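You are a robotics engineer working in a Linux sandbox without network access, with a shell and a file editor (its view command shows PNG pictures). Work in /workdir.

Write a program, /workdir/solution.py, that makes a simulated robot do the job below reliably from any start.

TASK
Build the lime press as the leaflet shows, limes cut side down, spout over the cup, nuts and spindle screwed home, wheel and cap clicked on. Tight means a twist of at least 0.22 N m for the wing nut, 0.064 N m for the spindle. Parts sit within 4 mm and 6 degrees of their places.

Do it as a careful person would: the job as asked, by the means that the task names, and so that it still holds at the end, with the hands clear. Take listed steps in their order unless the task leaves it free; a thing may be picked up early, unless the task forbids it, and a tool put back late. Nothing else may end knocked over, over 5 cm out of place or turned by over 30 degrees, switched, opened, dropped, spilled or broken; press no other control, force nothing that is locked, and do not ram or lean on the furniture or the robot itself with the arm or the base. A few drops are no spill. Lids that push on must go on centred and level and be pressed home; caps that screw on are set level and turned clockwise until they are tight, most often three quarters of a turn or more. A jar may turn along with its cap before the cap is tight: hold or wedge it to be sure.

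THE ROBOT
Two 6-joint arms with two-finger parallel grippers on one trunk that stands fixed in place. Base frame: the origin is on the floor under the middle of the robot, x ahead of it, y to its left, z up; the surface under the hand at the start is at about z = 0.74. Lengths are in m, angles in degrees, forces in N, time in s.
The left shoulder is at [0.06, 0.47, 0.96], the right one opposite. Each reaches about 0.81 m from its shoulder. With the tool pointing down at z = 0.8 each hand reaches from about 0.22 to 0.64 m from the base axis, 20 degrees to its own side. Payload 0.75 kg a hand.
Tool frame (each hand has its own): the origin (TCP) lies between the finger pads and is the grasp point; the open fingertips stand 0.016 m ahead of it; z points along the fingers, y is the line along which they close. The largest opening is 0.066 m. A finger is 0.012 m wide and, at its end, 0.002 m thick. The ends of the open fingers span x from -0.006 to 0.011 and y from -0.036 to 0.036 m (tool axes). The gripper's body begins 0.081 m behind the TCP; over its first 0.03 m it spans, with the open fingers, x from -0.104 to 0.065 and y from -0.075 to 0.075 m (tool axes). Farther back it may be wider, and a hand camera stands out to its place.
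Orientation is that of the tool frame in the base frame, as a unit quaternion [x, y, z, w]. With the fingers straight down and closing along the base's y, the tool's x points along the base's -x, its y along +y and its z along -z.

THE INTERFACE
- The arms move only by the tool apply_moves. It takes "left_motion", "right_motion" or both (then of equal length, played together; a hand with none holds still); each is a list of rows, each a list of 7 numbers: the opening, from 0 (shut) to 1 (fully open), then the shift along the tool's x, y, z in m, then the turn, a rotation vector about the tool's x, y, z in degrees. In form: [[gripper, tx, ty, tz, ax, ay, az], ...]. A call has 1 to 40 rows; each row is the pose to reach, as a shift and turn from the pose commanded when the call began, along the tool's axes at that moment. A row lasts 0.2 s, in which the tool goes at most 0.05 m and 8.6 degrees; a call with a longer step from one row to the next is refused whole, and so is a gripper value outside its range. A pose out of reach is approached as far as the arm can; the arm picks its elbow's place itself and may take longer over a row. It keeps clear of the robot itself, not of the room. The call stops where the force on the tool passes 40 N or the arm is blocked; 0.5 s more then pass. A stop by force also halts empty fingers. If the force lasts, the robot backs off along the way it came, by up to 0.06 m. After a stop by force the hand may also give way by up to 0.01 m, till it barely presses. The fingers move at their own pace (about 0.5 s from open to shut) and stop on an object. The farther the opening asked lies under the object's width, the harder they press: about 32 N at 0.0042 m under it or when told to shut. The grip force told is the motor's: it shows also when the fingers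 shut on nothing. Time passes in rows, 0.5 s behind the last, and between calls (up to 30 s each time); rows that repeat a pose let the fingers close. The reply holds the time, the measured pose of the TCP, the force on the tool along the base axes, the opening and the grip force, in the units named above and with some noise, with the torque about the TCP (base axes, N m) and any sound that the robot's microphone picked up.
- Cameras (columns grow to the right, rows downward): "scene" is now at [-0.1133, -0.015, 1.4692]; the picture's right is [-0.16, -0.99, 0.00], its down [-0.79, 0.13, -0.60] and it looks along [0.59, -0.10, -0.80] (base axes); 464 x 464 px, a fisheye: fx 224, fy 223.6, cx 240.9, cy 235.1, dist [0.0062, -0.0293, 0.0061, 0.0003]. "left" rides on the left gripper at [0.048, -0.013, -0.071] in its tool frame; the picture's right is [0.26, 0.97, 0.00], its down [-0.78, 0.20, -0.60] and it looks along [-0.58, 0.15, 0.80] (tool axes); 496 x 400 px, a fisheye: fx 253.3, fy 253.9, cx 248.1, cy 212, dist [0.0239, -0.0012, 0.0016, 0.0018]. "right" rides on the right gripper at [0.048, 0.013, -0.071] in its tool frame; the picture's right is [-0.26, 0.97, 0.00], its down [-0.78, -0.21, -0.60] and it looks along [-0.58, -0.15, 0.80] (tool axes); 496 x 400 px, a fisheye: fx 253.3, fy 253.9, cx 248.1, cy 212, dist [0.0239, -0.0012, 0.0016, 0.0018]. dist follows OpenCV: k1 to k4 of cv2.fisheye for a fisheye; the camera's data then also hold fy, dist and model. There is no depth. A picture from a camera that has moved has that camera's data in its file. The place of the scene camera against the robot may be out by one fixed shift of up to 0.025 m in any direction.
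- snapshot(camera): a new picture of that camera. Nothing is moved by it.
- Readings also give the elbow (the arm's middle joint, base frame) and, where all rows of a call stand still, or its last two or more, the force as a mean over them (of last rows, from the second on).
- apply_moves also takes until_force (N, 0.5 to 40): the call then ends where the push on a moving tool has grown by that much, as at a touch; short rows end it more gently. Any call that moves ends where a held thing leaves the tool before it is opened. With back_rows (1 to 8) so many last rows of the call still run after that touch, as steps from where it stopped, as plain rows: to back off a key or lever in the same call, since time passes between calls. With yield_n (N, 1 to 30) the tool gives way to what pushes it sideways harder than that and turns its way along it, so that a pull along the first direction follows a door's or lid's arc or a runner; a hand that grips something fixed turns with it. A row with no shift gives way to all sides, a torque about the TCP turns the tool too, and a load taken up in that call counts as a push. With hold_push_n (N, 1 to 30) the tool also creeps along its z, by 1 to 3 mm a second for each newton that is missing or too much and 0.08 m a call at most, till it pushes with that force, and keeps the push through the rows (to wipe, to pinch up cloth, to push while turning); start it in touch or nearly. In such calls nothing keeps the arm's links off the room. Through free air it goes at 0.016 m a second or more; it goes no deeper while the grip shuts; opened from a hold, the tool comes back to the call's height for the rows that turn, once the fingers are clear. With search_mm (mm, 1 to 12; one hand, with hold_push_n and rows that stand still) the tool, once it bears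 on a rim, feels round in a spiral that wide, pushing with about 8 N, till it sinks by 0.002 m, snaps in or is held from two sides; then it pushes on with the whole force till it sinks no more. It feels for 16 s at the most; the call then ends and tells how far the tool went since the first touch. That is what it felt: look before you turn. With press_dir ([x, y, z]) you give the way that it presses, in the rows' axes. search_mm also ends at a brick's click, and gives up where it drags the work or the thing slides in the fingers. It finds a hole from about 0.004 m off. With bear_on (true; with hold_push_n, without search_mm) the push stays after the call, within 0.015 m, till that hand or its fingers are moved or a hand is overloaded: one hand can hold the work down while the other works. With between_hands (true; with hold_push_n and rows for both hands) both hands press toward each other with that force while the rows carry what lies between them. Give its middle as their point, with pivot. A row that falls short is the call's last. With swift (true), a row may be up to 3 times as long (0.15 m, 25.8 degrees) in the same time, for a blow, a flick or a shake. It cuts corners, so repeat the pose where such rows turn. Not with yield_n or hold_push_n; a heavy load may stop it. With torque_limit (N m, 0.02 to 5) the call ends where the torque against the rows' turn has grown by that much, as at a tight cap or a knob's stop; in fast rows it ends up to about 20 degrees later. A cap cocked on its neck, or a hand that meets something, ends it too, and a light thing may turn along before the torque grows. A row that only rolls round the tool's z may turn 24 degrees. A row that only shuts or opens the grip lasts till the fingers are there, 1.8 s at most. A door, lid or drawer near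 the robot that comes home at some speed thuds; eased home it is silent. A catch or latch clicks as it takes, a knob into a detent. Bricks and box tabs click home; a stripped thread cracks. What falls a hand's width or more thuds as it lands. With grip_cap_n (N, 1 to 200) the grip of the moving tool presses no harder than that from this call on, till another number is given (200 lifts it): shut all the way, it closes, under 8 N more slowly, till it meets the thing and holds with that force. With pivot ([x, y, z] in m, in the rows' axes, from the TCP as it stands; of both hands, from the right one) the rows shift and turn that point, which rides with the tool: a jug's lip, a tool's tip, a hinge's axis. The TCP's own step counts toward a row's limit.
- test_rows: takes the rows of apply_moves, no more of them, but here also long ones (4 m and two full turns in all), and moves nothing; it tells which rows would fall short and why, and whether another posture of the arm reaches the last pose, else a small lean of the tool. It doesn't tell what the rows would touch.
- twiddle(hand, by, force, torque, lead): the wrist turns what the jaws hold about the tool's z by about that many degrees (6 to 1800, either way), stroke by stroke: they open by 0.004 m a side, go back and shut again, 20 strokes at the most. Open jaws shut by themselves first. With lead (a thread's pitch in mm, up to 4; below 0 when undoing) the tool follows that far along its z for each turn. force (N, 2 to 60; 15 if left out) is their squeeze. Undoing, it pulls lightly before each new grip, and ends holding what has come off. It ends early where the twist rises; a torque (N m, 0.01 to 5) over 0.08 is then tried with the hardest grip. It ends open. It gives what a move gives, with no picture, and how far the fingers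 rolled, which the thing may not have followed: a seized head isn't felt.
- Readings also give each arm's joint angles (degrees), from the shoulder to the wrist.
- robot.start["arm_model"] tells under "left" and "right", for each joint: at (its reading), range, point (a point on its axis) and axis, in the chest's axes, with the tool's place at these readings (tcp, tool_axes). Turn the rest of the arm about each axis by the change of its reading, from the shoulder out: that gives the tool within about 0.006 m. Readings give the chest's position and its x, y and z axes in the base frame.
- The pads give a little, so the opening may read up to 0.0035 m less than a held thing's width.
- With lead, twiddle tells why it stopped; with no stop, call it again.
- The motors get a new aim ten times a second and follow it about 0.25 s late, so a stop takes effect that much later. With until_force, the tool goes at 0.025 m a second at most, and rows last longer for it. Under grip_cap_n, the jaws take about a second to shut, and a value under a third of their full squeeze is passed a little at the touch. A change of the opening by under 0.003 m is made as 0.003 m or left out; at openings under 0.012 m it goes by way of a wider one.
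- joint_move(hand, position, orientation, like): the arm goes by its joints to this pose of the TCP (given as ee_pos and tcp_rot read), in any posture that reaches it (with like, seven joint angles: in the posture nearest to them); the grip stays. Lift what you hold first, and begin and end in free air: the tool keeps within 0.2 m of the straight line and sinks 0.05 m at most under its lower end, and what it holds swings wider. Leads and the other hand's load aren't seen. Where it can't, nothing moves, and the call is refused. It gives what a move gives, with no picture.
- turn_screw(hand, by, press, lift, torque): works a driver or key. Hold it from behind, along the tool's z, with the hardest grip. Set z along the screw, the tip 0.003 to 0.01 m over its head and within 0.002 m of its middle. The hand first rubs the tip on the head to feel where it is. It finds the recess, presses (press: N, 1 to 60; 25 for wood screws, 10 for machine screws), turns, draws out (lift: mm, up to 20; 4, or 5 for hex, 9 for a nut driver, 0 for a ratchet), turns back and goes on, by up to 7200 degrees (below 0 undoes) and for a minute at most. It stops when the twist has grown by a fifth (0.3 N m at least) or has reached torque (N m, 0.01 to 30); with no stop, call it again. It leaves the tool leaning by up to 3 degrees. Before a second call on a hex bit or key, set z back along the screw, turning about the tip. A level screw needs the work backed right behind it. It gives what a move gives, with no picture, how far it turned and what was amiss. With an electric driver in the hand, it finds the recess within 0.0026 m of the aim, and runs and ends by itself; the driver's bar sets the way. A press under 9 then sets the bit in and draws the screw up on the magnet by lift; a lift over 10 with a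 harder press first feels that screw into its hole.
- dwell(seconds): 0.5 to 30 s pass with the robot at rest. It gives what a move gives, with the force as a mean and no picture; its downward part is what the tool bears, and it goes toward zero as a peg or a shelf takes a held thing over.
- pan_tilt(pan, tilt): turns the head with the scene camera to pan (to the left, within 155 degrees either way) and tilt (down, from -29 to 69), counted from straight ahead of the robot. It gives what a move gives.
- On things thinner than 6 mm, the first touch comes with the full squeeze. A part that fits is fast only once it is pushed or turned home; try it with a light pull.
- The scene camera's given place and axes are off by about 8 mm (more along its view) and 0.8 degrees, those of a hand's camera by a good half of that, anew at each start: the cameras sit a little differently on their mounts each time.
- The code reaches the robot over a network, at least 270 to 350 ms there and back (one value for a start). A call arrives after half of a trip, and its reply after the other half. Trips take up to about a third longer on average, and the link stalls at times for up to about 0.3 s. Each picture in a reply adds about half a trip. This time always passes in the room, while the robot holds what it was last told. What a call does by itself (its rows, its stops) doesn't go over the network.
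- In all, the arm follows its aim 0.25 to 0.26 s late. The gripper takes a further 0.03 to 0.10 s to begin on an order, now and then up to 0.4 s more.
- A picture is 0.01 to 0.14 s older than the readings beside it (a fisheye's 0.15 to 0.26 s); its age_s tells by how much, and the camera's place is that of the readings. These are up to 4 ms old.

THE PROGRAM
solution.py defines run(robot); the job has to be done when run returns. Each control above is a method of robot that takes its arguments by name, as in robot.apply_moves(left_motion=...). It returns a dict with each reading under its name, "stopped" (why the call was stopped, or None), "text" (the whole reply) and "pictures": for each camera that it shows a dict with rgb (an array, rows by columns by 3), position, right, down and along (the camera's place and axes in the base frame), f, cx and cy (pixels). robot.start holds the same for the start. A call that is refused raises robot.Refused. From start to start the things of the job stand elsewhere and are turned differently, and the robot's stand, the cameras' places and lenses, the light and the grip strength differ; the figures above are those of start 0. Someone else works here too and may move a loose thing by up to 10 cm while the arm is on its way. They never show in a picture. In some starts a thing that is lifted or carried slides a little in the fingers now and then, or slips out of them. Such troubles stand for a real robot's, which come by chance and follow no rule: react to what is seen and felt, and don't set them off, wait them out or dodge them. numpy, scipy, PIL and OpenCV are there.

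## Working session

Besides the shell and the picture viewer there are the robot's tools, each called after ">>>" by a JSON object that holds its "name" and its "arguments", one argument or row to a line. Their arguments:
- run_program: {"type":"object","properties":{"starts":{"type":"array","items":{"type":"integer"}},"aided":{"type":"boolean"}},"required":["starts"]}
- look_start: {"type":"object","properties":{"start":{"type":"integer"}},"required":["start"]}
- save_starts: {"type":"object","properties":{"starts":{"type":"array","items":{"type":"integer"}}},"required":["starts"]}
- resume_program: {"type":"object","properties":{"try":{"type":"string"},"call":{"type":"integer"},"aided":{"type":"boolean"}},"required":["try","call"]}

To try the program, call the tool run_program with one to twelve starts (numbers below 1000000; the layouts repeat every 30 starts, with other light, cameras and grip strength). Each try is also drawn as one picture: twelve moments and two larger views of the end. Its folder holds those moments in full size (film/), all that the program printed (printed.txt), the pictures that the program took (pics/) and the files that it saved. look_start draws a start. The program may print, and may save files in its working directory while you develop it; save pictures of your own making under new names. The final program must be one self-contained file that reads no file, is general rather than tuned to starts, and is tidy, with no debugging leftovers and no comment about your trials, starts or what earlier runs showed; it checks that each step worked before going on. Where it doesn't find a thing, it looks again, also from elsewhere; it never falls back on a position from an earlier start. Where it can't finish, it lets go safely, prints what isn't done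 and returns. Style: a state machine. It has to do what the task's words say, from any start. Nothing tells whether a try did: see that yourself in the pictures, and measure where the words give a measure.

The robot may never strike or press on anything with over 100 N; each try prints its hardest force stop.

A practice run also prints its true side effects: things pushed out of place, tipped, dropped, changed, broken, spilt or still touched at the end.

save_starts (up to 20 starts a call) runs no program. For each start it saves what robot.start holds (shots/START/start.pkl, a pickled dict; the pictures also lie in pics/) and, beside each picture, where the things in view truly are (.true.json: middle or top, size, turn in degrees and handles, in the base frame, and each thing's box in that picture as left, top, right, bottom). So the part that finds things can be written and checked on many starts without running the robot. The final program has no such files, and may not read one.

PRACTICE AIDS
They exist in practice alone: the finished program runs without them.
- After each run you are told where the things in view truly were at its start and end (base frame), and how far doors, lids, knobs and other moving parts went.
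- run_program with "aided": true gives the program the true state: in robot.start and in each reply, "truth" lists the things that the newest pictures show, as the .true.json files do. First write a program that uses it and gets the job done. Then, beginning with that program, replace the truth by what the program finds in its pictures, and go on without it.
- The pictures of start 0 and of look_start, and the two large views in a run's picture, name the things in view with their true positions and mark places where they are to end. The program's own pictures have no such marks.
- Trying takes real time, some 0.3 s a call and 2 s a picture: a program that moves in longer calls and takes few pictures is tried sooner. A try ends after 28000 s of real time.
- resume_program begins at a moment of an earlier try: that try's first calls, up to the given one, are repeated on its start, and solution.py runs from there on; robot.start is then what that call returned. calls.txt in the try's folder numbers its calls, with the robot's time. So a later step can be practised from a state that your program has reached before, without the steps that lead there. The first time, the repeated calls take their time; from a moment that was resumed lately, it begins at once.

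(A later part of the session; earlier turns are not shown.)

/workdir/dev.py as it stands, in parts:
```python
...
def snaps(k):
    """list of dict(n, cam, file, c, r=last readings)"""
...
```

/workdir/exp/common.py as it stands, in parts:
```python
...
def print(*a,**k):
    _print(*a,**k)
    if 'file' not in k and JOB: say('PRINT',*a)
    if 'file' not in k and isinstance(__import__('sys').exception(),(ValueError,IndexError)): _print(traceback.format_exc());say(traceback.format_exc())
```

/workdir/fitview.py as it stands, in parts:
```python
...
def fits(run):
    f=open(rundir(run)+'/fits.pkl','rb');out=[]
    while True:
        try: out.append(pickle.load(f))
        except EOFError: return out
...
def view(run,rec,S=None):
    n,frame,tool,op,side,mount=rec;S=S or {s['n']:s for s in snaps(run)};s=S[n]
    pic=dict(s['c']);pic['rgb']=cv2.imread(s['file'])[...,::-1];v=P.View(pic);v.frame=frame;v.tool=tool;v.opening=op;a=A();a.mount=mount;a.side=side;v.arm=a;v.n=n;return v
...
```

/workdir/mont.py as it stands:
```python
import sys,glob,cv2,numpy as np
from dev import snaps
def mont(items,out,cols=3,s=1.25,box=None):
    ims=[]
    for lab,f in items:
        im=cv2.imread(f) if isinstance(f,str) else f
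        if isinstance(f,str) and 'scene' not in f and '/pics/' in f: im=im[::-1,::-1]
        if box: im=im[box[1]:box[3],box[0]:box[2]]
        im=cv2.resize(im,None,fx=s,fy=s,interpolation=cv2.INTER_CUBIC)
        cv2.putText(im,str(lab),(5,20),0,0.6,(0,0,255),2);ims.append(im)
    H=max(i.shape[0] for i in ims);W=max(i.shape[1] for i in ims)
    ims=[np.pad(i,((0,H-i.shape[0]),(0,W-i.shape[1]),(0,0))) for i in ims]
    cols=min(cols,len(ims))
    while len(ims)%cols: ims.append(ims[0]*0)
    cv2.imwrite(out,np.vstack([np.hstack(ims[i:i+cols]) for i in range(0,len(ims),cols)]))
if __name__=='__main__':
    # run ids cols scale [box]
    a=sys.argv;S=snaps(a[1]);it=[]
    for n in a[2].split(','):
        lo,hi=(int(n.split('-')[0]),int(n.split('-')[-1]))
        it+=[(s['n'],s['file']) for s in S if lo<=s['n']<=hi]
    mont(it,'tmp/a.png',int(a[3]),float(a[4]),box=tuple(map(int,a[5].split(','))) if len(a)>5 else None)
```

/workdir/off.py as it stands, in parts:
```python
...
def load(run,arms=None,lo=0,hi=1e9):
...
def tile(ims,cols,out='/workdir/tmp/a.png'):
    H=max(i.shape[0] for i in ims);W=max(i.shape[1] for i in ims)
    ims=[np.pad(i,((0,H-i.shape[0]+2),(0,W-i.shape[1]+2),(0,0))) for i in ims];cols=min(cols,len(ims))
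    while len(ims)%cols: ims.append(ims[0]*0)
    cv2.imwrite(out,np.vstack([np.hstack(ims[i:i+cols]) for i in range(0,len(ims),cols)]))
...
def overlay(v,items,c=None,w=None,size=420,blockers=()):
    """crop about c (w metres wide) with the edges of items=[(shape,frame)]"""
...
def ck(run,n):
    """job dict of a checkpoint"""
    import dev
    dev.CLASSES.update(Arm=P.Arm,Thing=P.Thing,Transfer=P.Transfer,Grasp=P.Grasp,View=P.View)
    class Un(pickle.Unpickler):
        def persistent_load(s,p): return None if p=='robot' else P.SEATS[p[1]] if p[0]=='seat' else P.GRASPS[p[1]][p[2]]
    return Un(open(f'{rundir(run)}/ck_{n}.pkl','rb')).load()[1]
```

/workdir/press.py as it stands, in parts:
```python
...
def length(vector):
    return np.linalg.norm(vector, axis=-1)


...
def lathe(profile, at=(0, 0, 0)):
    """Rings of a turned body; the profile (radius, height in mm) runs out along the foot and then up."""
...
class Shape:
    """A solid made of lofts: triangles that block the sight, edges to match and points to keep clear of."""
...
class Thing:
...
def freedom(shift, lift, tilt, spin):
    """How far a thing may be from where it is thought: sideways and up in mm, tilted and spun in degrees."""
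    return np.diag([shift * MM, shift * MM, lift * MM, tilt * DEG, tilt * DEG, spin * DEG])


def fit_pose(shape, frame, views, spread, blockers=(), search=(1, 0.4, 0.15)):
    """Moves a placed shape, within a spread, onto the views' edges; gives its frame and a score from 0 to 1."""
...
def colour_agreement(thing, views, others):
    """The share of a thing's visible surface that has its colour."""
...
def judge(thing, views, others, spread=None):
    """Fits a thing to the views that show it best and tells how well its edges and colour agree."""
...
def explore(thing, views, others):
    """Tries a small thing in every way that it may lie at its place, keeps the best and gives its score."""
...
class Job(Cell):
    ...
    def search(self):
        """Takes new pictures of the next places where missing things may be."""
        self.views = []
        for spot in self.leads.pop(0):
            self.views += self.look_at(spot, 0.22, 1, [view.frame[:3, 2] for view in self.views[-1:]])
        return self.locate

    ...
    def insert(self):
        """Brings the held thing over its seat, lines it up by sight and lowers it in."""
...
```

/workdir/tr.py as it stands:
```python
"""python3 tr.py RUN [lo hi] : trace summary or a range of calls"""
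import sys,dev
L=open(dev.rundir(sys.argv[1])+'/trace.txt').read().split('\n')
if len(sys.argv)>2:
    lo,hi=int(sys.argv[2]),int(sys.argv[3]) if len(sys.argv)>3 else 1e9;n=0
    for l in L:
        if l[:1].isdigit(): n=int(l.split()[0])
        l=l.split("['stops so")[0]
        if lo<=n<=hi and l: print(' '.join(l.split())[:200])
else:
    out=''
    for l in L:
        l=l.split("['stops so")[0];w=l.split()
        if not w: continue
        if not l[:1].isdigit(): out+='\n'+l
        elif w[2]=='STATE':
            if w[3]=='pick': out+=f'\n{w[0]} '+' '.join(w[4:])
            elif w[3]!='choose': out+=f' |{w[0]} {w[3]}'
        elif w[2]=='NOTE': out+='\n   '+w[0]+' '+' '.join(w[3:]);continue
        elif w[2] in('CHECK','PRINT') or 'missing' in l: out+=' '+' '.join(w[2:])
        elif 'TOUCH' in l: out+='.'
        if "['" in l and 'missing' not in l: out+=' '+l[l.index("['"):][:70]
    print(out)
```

```bash
cd /workdir && python3 tr.py 033 86 135 | cut -c1-140; python3 tr.py 033 | sed -n 5p | cut -c250-600
```

```text
86 226s/202 r 2 [484. -56.4 794.3] err [ 2.2 -0.1 4.1] [-0.1 0.3 -0.1] F [ 9.9 9.7 -4.5] op41.9
87 229s/203 r 6 [484. -56.4 769. ] err [-0.8 -0.5 -1.4] [-0.1 -0.1 0.1] F [1.4 0.5 3. ] op41.9
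88 230s/203 r 3 TOUCH [484. -56.4 765. ] err [-0.4 -0.6 -1.2] [-0. -0.1 0.2] F [0.2 0.3 2.8] op41.9
89 232s/204 r open 0.0 -> 26.9 sq33 moved [-0.5 -0. 0.7]
90 234s/206 r 4 [485. -56.3 790.8] err [ 2.8 -0.1 4. ] [0.1 0.4 0.2] F [ 2.2 1.9 -7. ] op26.9
90 234s/206 STATE put_down right spindle stage w28 lean70
91 241s/211 r 26 [323.1 -16.9 787.5] err [ 2. -1.8 2.7] [0.3 0.1 0. ] F [-2.6 -4.9 0.6] op26.9
92 241s/212 fit HELD spindle [92] 0.34 [-1.2 -0.3 -0.1] [0.1 0.9 0.2] 0.1s
93 243s/213 r 4 [321.9 -16.6 768. ] err [-0.9 -0.5 0.6] [0.1 0.1 0.2] F [0. 2.3 2.2] op26.9
94 245s/215 r 4 TOUCH [321.9 -16.6 760.5] err [-0.5 -1.4 0.3] [0.2 0.2 0.2] F [-0.9 -0.1 1.7] op26.9
95 246s/216 r open 35.0 -> 34.9 sq0 moved [-0.9 0.9 0.2]
96 249s/217 r 5 [323.4 -17.1 800.4] err [0.2 0.1 0.9] [ 0.2 0.1 -0. ] F [ 0.9 1.7 -4.7] op34.9
97 249s/218 fit spindle [97] 0.15 [ 1.7 1.9 -0.4] [-1.9 0.5 -5. ] 0.1s
97 249s/218 PRINT put_down: the spindle isn't where it should be
97 249s/218 STATE recover right spindle stage w28 lean70
98 251s/218 r 4 [323.4 -16.9 829.5] err [ 0.6 -0.5 0.7] [-0. 0. -0.3] F [ 0.6 0.2 -4.8] op34.9
98 251s/218 STATE choose
98 251s/218 STATE search
99 258s/222 r 26 [ 300. -400. 1030.] err [ 0.9 0.1 -1.5] [-0.1 -0.4 -0.3] F [5.5 1.7 3. ] op34.9
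100 264s/224 l 22 [335.6 -1.9 882.9] err [ 1.2 -1.9 -0.7] [ 0.2 -0. 0.2] F [ 0.4 -1.3 3.7] op65.9
102 271s/229 l 23 [ 300. 400. 1030.] err [ 1.6 0. -0.8] [-0.1 -0.5 0.2] F [ 5. -1.1 2.4] op65.9
103 277s/232 r 21 [346.1 -29.1 884.9] err [-0.1 1.5 -1.5] [-0. -0. 0.2] F [0.9 0. 3.1] op65.9
104 277s/233 STATE locate
105 285s/242 r 6 [345.8 -32.3 851.9] err [ 0.4 -0.4 -0.7] [ 0.2 -0.2 0.2] F [0.2 1.8 3.2] op65.9
107 292s/246 r 23 [306.4 1.4 848.3] err [-0.1 1.5 -1.2] [-0.3 0.1 -0.1] F [0.6 2.5 3.3] op65.9
108 292s/248 [('leaflet', 0.31), ('rack', 0.32)] missing ['spindle']
108 292s/248 STATE choose
108 292s/248 STATE search
109 300s/252 r 22 [434.6 -60.6 877.2] err [ 0. -0.6 4.1] [0. 0.2 0. ] F [ 8.5 11.3 -1.4] op65.9
111 306s/255 r 23 [ 300. -400. 1030.] err [-0.5 -0.2 -2.5] [ 0. -0.3 0.1] F [5.8 2.2 3.3] op65.9
112 312s/258 l 18 [335.6 128.1 882.9] err [-1.4 -0.8 1.8] [-0.1 0.1 -0. ] F [ 1.5 -1.7 3. ] op65.9
114 318s/262 l 19 [ 300. 400. 1030.] err [-0.8 -0.1 -1.6] [ 0.1 -0.3 0.1] F [ 5.3 -1.9 2.8] op65.9
115 324s/265 r 22 [268.1 -29.1 884.9] err [-0.4 1.2 0.6] [ 0.1 -0.1 -0. ] F [-0.3 2. 3.1] op65.9
117 330s/269 r 22 [ 307.2 -145.1 884.9] err [-0.2 -0.3 0.9] [ 0.2 0. -0.1] F [ 7.3 7.7 -2. ] op65.9
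118 330s/270 STATE locate
119 343s/284 r 21 [348.3 -29.5 846.7] err [-0.3 -0.1 -0.7] [-0. -0. -0.2] F [0.6 1.8 3.7] op65.9
121 350s/289 r 23 [308.8 4.1 843. ] err [-1.2 0.3 -1.4] [-0.1 0.3 0.3] F [0.9 1.2 3.1] op65.9
122 350s/290 [('leaflet', 0.31), ('rack', 0.32)] missing ['spindle']
122 350s/290 STATE choose
122 350s/290 STATE search
123 358s/293 r 23 [ 270.1 -446. 884.9] err [ 0.2 0.5 -2.7] [ 0.1 0.1 -0. ] F [6.1 1.7 0.2] op65.9
125 363s/297 r 14 [ 501.4 -477.6 877.2] err [1.6 1.3 0.2] [-0.2 0.1 0.3] F [ 1.2 -0.4 3.2] op65.9
127 368s/300 r 16 [ 270.1 -217. 884.9] err [-0.9 -0.7 0.7] [-0.1 0.1 0.1] F [ 5.1 5.9 -0.4] op65.9
129 373s/303 r 14 [ 501.4 -248.6 877.2] err [-0.4 -0.1 1.7] [ 0. -0. 0.] F [1. 1.3 3.3] op65.9
131 380s/307 r 21 [ 300. -400. 1030.] err [-0.1 0.3 -0.8] [ 0. 0. -0.1] F [6.3 2.4 2.1] op65.9
132 385s/309 l 21 [287.4 44.1 882.9] err [-0.6 0.1 0.9] [0.2 0. 0.3] F [ 0.8 -1.7 2.9] op65.9
134 392s/313 l 22 [ 300. 400. 1030.] err [ 0.7 1.3 -2.1] [-0.1 -0.2 -0.2] F [ 5.5 -2.4 2.6] op65.9
135 398s/317 r 23 [466.4 -14.6 877.2] err [-2.5 1.6 -1.9] [-0. -0.6 -0.1] F [4.2 5.1 1.9] op65.9
```

```bash
cd /workdir && python3 mont.py 033 85,92,97,100,103,107 3 0.8
```

```text
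(no output)
```

View /workdir/tmp/a.png

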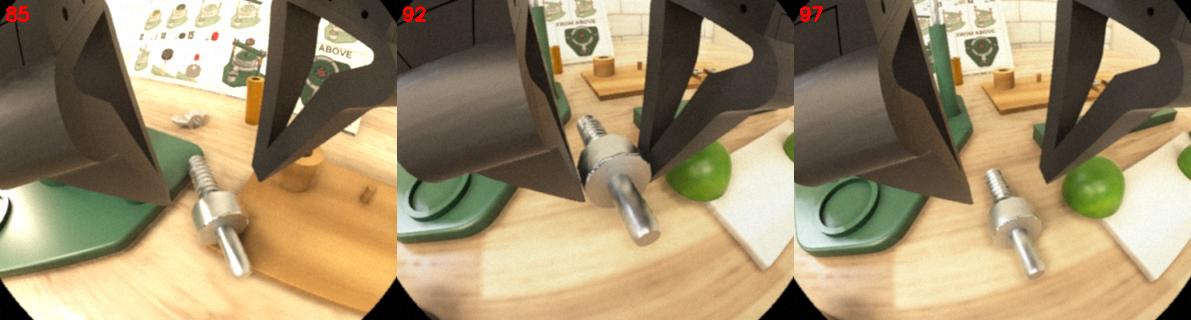

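```bash
cd /workdir && python3 tr.py 033 136 152 | cut -c1-140 | grep -v " err "; cat > tmp/sp2.py <<'E'
import sys;sys.path.insert(0,'/workdir')
import off,press as P,numpy as np,fitview as V
np.set_printoptions(precision=3,suppress=True)
d=off.ck('033',98);arms=d['arms'];things=d['things']
_,views=off.load('033',arms,97,150);views={v.n:v for v in views};print(list(views))
fin=[t for t in off.ck('033',168)['things'] if t.name=='spindle'][0];print(fin.frame[:3,3],fin.frame[:3,2],fin.score,'lost',d['lost'].frame[:3,3],d['lost'].frame[:3,2])
ims=[]
for ns in([97],[101,104],[106,108],[120,122]):
    vs=[views[n] for n in ns];t=P.Thing('spindle',fin.frame.copy());s=P.judge(t,vs,things);c=P.colour_agreement(t,vs,things)
    u=P.Thing('spindle',d['lost'].frame.copy());e=P.explore(u,vs,things)
    print(ns,round(s,2),'colour',round(c,2),'explore',round(e,2),(u.middle-t.middle)*1e3)
    for v in vs: ims.append(off.overlay(v,[(t.kind,t.frame)],t.middle,.11,300))
off.tile(ims,4)
E
python3 tmp/sp2.py
```

```text
149 438s/343 STATE locate
149 438s/349 [('leaflet', 0.31), ('rack', 0.32), ('spindle', 0.31)] missing []
149 438s/349 STATE choose
149 438s/349 STATE drag
151 452s/357 fit base [151] 0.52 [-0.5 0.5 0.3] [ 0. 0. -0.] 0.1s
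[97, 101, 104, 106, 108, 110, 113, 116, 118, 120, 122, 124, 126, 128, 130, 133, 136, 139, 141, 143, 145, 147, 149]
[ 0.373 -0.02   0.748] [-0.991 -0.007  0.136] 0.30663996236040847 lost [ 0.373 -0.011  0.749] [-0.991 -0.093  0.095]
[97] 0.23 colour 0.75 explore 0.23 [-0.081  0.049  0.125]
[101, 104] 0.27 colour 0.71 explore 0.27 [ 0.059  0.054 -0.356]
[106, 108] 0.25 colour 0.73 explore 0.24 [-0.103  0.056 -0.143]
[120, 122] 0.25 colour 0.72 explore 0.25 [ 0.064 -0.002 -0.083]
```

View /workdir/tmp/a.png

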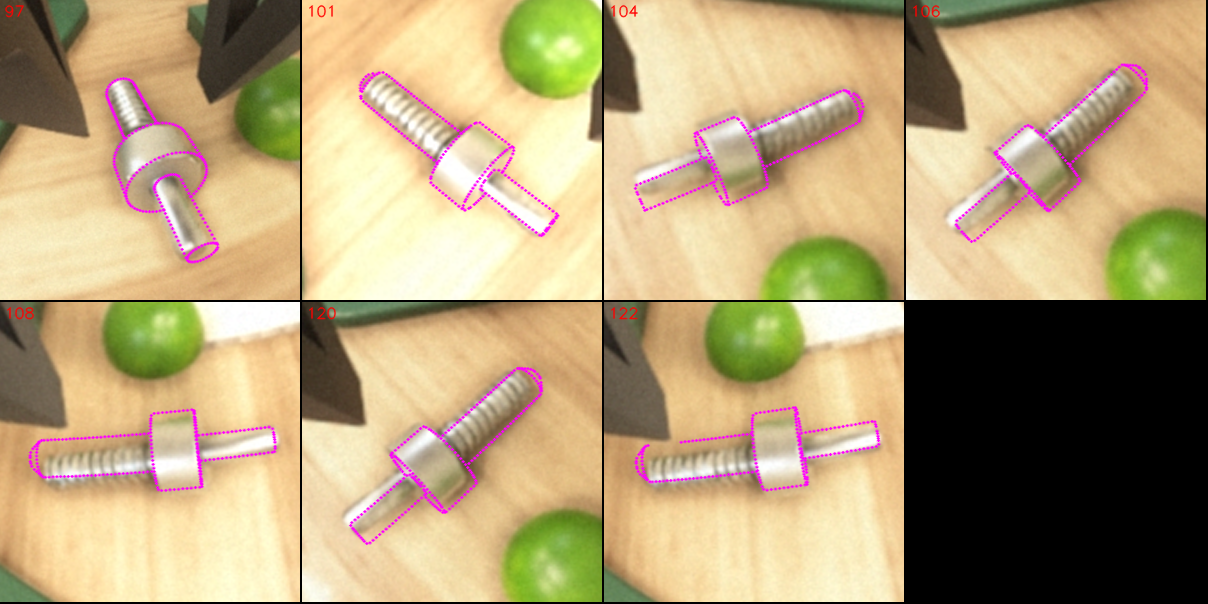

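```bash
cd /workdir && sed -n 1,135p src/20_view.py; cat > tmp/scores.py <<'E'
import sys,re,glob,collections,numpy as np
for r in sys.argv[1:]:
    S=collections.defaultdict(list)
    for l in open(glob.glob(f'/workdir/runs/{r}*/trace.txt')[0]):
        m=re.search(r'fit (HELD)? (\w+) \[[^\]]*\] ([\d.]+)',l)
        if m: S[m[2]].append(float(m[3]))
    print(r,' '.join(f'{k}:{np.percentile(v,15)*100:.0f}/{np.median(v)*100:.0f}' for k,v in sorted(S.items())))
E
python3 tmp/scores.py 030 031 032 033
```

```text
# ---------------------------------------------------------------- pictures

def given_camera(picture):
    axes = np.column_stack([picture["right"], picture["down"], picture["along"]])
    return pose(picture["position"], Rotation.from_matrix(axes).as_matrix())


def above(value, limit, width):
    """A soft step from 0 to 1."""
    return np.clip(0.5 + (value - limit) / width, 0, 1)


def tints(image, window):
    """How well each pixel fits each colour, from 0 to 1; the window spans the surroundings, in pixels."""
    image = np.clip(image, 0, 255).astype(np.uint8)
    red, green, blue = np.log(image + np.float32(8)).transpose(2, 0, 1)
    usual = np.log(cv2.medianBlur(image, window | 1) + np.float32(8)).transpose(2, 0, 1)
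    warm, yellow, dark = red - green, green - blue, usual[0] - red
    unlike = np.maximum(above(dark, 0.14, 0.16), above(usual[0] - usual[2] - red + blue, 0.14, 0.16))
    greenish, dull = above(-warm, 0.08, 0.15), above(0.17, np.abs(warm - 0.13), 0.1) * above(-yellow, -0.45, 0.2)
    return {"green": greenish * above(-yellow, -0.85, 0.3), "lime": greenish * above(yellow, 0.8, 0.3),
            "red": above(warm, 0.7, 0.3), "brass": above(warm, 0.03, 0.1) * above(yellow, 0.95, 0.4),
            "black": dull * above(dark, 0.6, 0.5), "steel": dull * unlike,
            "wood": above(warm, 0.14, 0.1) * above(yellow, 0.48, 0.2),
            "white": above(-yellow, -0.1, 0.1) * above(red, 5.2, 0.3),
            "paper": above(-warm, -0.1, 0.08) * above(-yellow, -0.3, 0.15) * (1 - greenish)}


def edge_tensor(image):
    """The colour gradient's structure tensor (xx, xy, yy), scaled by the brightness around."""
    image = cv2.GaussianBlur(image.astype(np.float32), (0, 0), 0.6)
    scale = 1 / (cv2.GaussianBlur(image.mean(2), (0, 0), 4) + 60)
    across, down = (cv2.Scharr(image, -1, *order) / 32 * scale[..., None] for order in ((1, 0), (0, 1)))
    return np.stack([(across * across).mean(2), (across * down).mean(2), (down * down).mean(2)], -1)


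class View:
    """A fisheye picture with the pose of its camera."""

    def __init__(self, picture, arm=None):
        self.rgb = np.asarray(picture["rgb"], np.uint8)
        self.focal = np.array([picture["f"], picture["fy"]])
        self.centre = np.array([picture["cx"], picture["cy"]])
        self.dist = np.array(picture["dist"])
        self.arm, self.frame, self.load = arm, given_camera(picture), []
        if arm:
            self.motor, self.opening = arm.motor.copy(), arm.opening
            self.locate()

    def locate(self):
        self.tool = self.arm.tool_at(self.arm.true_angles(self.motor))
        self.frame = self.tool @ self.arm.mount

    @property
    def eye(self):
        return self.frame[:3, 3]

    def stretch(self, angle):
        square, k = angle * angle, self.dist
        return 1 + square * (k[0] + square * (k[1] + square * (k[2] + square * k[3])))

    def pixels(self, points, frame=None):
        frame = self.frame if frame is None else frame
        local = (points - frame[:3, 3]) @ frame[:3, :3]
        across = np.hypot(local[..., 0], local[..., 1]) + 1e-12
        angle = np.minimum(np.arctan2(across, local[..., 2]), 1.5)
        return self.centre + self.focal * local[..., :2] * (angle * self.stretch(angle) / across)[..., None]

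    def local_rays(self, pixels):
        flat = (pixels - self.centre) / self.focal
        bent = angle = length(flat)
        for _ in range(5):
            angle = bent / self.stretch(angle)
        return np.concatenate([unit(flat) * np.sin(angle)[..., None], np.cos(angle)[..., None]], -1)

    def on_level(self, pixels, height):
        rays = self.local_rays(np.asarray(pixels, float)) @ self.frame[:3, :3].T
        return self.eye + rays * (height - self.eye[2]) / np.minimum(rays[..., 2:], -1e-3)

    def sample(self, image, pixels):
        """Bilinear values of an image at pixels of shape (rows, columns, 2)."""
        return cv2.remap(image, pixels.astype(np.float32), None, cv2.INTER_LINEAR)

    @cached_property
    def gradients(self):
        return edge_tensor(self.rgb)

    @cached_property
    def tints(self):
        return tints(self.rgb, 71)

    def edge_strength(self, pixels, normals, offsets):
        """From 0 to 1, how plain an edge runs across each normal at each offset along it."""
        scan = pixels[:, None] + normals[:, None] * offsets[:, None]
        xx, xy, yy = cv2.split(cv2.remap(self.gradients, scan.astype(np.float32), None, cv2.INTER_CUBIC))
        nx, ny = normals.T[..., None]
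        across = np.maximum(nx * nx * xx + 2 * nx * ny * xy + ny * ny * yy, 0)
        strength = np.maximum(np.sqrt(across) - np.sqrt(np.maximum(xx + yy - across, 0)), 0)
        return strength / (strength + 0.03)

    def shows(self, pixels):
        columns, rows = np.clip(np.round(pixels), 0, np.array(self.clear_mask.shape[::-1]) - 1).astype(int).T
        return self.clear_mask[rows, columns] > 0

    @cached_property
    def clear_mask(self):
        """Where neither the lens's rim nor a finger is."""
        rows, columns = self.rgb.shape[:2]
        mask = np.zeros((rows, columns), np.uint8)
        cv2.circle(mask, tuple(np.round(self.centre).astype(int).tolist()), int(self.focal[0] * 1.06), 1, -1)
        mask[:2] = mask[-2:] = mask[:, :2] = mask[:, -2:] = 0
        if self.arm:
            cover = np.zeros_like(mask)
            for side, piece in itertools.product((1, -1), FINGER_PIECES):
                corners = on_finger(piece, side, self.opening)
                dense = np.concatenate([np.linspace(a, b, 6) for a, b in itertools.combinations(corners, 2)])
                cv2.fillConvexPoly(cover, cv2.convexHull(self.pixels(dense, self.arm.mount).astype(np.int32)), 1)
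            mask[cv2.dilate(cover, np.ones((5, 5), np.uint8)) > 0] = 0
        return mask


# Finger outlines in mm and tool axes, y counted from the fingertip's inner face.
FINGER_EDGES = [[(-1.27, -0.05, 16), (-25.21, 6.66, -50)],
                [(9.0, 0, 16), (-1.27, -0.05, 16)],
                [(8.38, 2.25, 16), (16.67, 19.92, -25)]]
FINGER_PIECES = [[(-1.3, 0, 16), (9, 0, 16), (8.4, 2.3, 16), (-1.3, 2.3, 16), (-29, 7.7, -60), (-29, 24, -60),
                  (21, 5.5, -40), (19.5, 26, -40)],
                 [(21, 5.5, -40), (19.5, 26, -40), (33, 7, -52), (33, 26, -52), (33, 7.5, -66), (33, 26, -66),
                  (-29, 7.7, -60), (-29, 26, -60), (0, 9, -90), (0, 26, -90)]]


def on_finger(points_mm, side, opening):
    return (np.array(points_mm) * MM + [0, opening / 2, 0]) * [1, side, 1]
030 base:43/51 cup:40/47 lime:31/44 pan:33/36 plate:57/57 ring:45/52 sieve:49/51 spindle:27/30 strainer:40/44
031 base:44/50 cap:49/51 crossbar:56/61 cup:43/49 lime:39/48 nut:27/38 pan:33/41 plate:53/55 ring:52/59 sieve:49/56 sleeve:55/56 spindle:24/29 strainer:43/44 washer:41/50 wheel:19/46
032 base:40/46 cap:46/50 crossbar:52/57 cup:43/49 lime:36/44 nut:40/45 pan:39/44 plate:53/56 ring:48/57 sieve:52/54 sleeve:52/55 spindle:30/36 strainer:43/48 washer:45/53 wheel:50/54
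033 base:41/49 cap:46/51 crossbar:51/54 cup:39/48 lime:30/39 nut:29/40 pan:36/40 plate:52/57 ring:47/54 sieve:40/48 sleeve:49/55 spindle:32/38 strainer:45/45 washer:39/50 wheel:48/51
```

```bash
cd /workdir && cat > tmp/opt.py <<'E'
import sys;sys.path.insert(0,'/workdir')
import fitview as V,press as P,numpy as np,dev
name=sys.argv[1];D=[]
for run in sys.argv[2].split(','):
    S={s['n']:s for s in dev.snaps(run)}
    for f in V.fits(run):
        if f['name']==name and f['score']>.24: D.append(([V.view(run,r,S) for r in f['views']],f['frame'],[P.Thing(n,fr) for n,fr in f['others'] if P.length(fr[:3,3]-f['frame'][:3,3])<.15]))
D=D[::max(1,len(D)//24)];print(len(D))
def score(shape):
    return np.mean([P.fit_pose(shape,fr,vs,P.freedom(1,1,1,1),o,search=())[1] for vs,fr,o in D])
def descend(make,x,steps):
    best=score(make(x));print('start',round(best,3))
    for rnd in range(2):
        for i,s in enumerate(steps):
            for d in(s,-s):
                moved=False
                while True:
                    y=list(x);y[i]=round(y[i]+d,2);v=score(make(y))
                    if v>best+.0007: best,x,moved=v,y,True
                    else: break
                if moved: break
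        print(x,round(best,3),flush=True)
if name=='spindle':
    descend(lambda x:P.Shape(P.lathe([(0,x[0]),(x[1],x[0]),(x[2],x[3]),(x[2],x[4]),(x[5],x[4]),(x[5],x[6]),(x[7],x[6]),(x[7],x[8]),(0,x[8])]),spacing=.0015),[0,3.6,6.9,3.7,46,14,61,4.6,88],[.7,.6,.3,.7,.4,.2,.4,.2,.5])
E
time python3 tmp/opt.py spindle 031,032,033
```

```text
35
start 0.336
[0, 3.6, 6.9, 3.7, 46, 13.8, 61, 4.8, 88] 0.347
[0, 3.6, 6.9, 3.7, 46, 13.8, 61.4, 4.8, 88] 0.348
real	0m26.605s
user	0m26.453s
sys	0m0.284s
```

```bash
cd /workdir && python3 tr.py 033 586 606 | cut -c1-130; python3 tr.py 033 666 700 | cut -c1-130 | grep "fit\|TOUCH"; python3 fitview.py 033 595,597,600 washer 0.16;  cp tmp/a.png tmp/b1.png; python3 fitview.py 033 714,721,726 nut 0.09; python3 -c "
import cv2,numpy as np
cv2.imwrite('tmp/a.png',cv2.resize(np.vstack([cv2.imread(f'tmp/{n}.png') for n in('b1','a')]),None,fx=.75,fy=.75,interpolation=cv2.INTER_AREA))"
```

```text
586 1410s/1175 r 2 TOUCH [ 499.9 -212. 770.6] err [-0.5 -0.5 -0.8] [-0. -0.1 -0.1] F [1.5 0.1 5.4] op34.6
587 1411s/1178 r open 0.0 -> 19.2 sq33 moved [-0.3 0.4 0. ]
588 1413s/1180 r 4 [ 500.2 -211.3 796.4] err [-1.3 1.1 2. ] [-0.3 0. -0.2] F [ 0.5 0.6 -5.1] op19.2
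588 1413s/1180 STATE put_down right washer stage w21 lean0
589 1418s/1185 r 19 [268.4 45.7 781.8] err [-1.7 0.3 -1. ] [ 0.1 0.1 -0.4] F [1.5 2.9 2.4] op19.2
590 1418s/1186 fit HELD washer [590] 0.39 [-0.1 0.1 0.1] [ 0.1 -0.3 -0. ] 0.1s
591 1421s/1189 r 4 [268.5 45.7 762.9] err [-0.4 -0.1 0.6] [-0.1 0.1 -0. ] F [ -4.4 -11.8 3.8] op19.2
592 1423s/1191 r 4 TOUCH [268.5 45.7 755.4] err [-0. -1.3 -1. ] [ 0.2 -0.2 -0.1] F [0.1 3.9 3. ] op19.2
593 1424s/1193 r open 28.2 -> 28.2 sq0 moved [0.2 0.2 0.8]
594 1427s/1194 r 5 [269.4 46.4 795.5] err [-0.3 -0.1 3. ] [-0.3 0. -0.2] F [ 1.6 1.6 -5.2] op28.2
595 1427s/1195 fit washer [595] 0.49 [ 0.2 -0.5 0.8] [-0.2 0.8 0. ] 0.0s
595 1427s/1195 STATE choose
595 1427s/1195 STATE pick left washer seat w21 lean0
596 1436s/1200 r 32 [ 300. -400. 1030.] err [-0. 0.8 -2.7] [-0.2 -0.2 -0. ] F [6.5 2.8 2.7] op28.2
597 1442s/1204 l 26 [291.5 23.4 784. ] err [ 0.6 -3.1 -0.2] [-0. 0.1 0. ] F [ 0.6 -1.6 3. ] op65.6
598 1442s/1205 fit washer [598] 0.05 [ 1.2 -3.2 0. ] [0. 0. 0.] 0.1s
599 1445s/1206 l 4 [273.8 41.1 769. ] err [ 0.3 -0.5 -0.4] [ 0. -0. -0.] F [0.5 0.2 2.1] op35.5
600 1445s/1207 fit washer [598, 600] 0.05 [0.9 1.4 0. ] [-0. -0. 0.] 0.1s
600 1445s/1207 PRINT pick: the washer isn't where it should be
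600 1445s/1207 STATE recover left washer seat w21 lean0
601 1448s/1208 l 4 [273.2 40.9 799.4] err [0.8 0.2 2.1] [-0.1 0. 0.1] F [ 0.4 -0.3 -4.3] op35.5
601 1448s/1208 STATE choose
601 1448s/1208 STATE search
602 1451s/1210 l 9 [278. 56.5 882.9] err [-0.3 0.2 0.3] [-0. -0.2 -0.2] F [-3.7 7.4 -1. ] op65.6
604 1458s/1214 l 22 [ 300. 400. 1030.] err [ 0.3 1.1 -1.9] [ 0. -0.4 0.1] F [ 4.9 -2.2 2.7] op65.6
605 1464s/1218 r 23 [288.4 29.2 884.9] err [-0.5 0.9 1. ] [-0.1 -0.1 0. ] F [-2.9 -5.1 1.2] op65.9
606 1464s/1219 STATE locate
606 1464s/1219 [('leaflet', 0.31), ('rack', 0.32), ('lime', 0.31), ('spindle', 0.31)] missing []
606 1464s/1219 STATE choose
606 1464s/1220 STATE pick left washer seat w21 lean10
668 1599s/1336 fit HELD washer [668] 0.46 [-0.3 0.1 -0.3] [-0.1 -0.3 -0. ] 0.1s
668 1599s/1336 fit base [668] 0.47 [-0.1 -0. 0.2] [-0.1 -0.1 0.2] 0.1s
670 1602s/1340 fit HELD washer [670] 0.51 [ 0.2 -0.1 -0.5] [-1. -8.6 -0.2] 0.1s
670 1602s/1340 fit base [668, 670] 0.50 [ 0. -0.1 -0.1] [-0. 0. 0.] 0.1s
677 1614s/1353 l 4 TOUCH [399.5 112.8 944.3] err [ 0.3 0.4 -4.5] [-0.1 -0.3 -0.1] F [ 8.8 -9.1 3. ] op19.8
678 1614s/1354 fit HELD washer [678] 0.41 [ 0.2 -0. -0.6] [-0.1 -0.3 -0. ] 0.1s
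680 1616s/1357 fit HELD washer [680] 0.42 [ 0.3 -0. -0.6] [-0. -0.5 0. ] 0.1s
680 1616s/1357 fit base [668, 680] 0.50 [-0. 0.1 0. ] [-0. -0. 0.] 0.1s
683 1622s/1365 l 4 TOUCH [399.6 112.8 943.5] err [ 0.7 0.3 -3.6] [ 0. -0.3 -0.2] F [ 10.4 -10.5 2.8] op19.8
684 1622s/1366 fit HELD washer [684] 0.46 [ 0.1 -0. -0.3] [-0.1 -0.3 -0. ] 0.0s
686 1624s/1370 fit HELD washer [686] 0.44 [ 0.1 -0.1 -0.3] [-0. -0.3 -0. ] 0.0s
686 1624s/1371 fit base [668, 686] 0.49 [ 0.1 -0.1 0. ] [ 0. -0. 0.] 0.1s
691 1633s/1380 l 6 TOUCH [399.1 113.6 944.2] err [ 1.7 -0.1 -4.1] [-0.2 -0.2 0. ] F [ 6.5 -7.1 13.5] op19.8
692 1633s/1382 fit HELD washer [692] 0.59 [ 0.2 0.1 -0.9] [-0.1 -0.6 -0. ] 0.1s
694 1635s/1386 fit HELD washer [694] 0.55 [ 0.1 0.2 -0.5] [-0.2 -0.5 -0.1] 0.0s
694 1635s/1386 fit base [668, 694] 0.50 [-0.2 -0. -0.1] [ 0. -0. -0.] 0.1s
```

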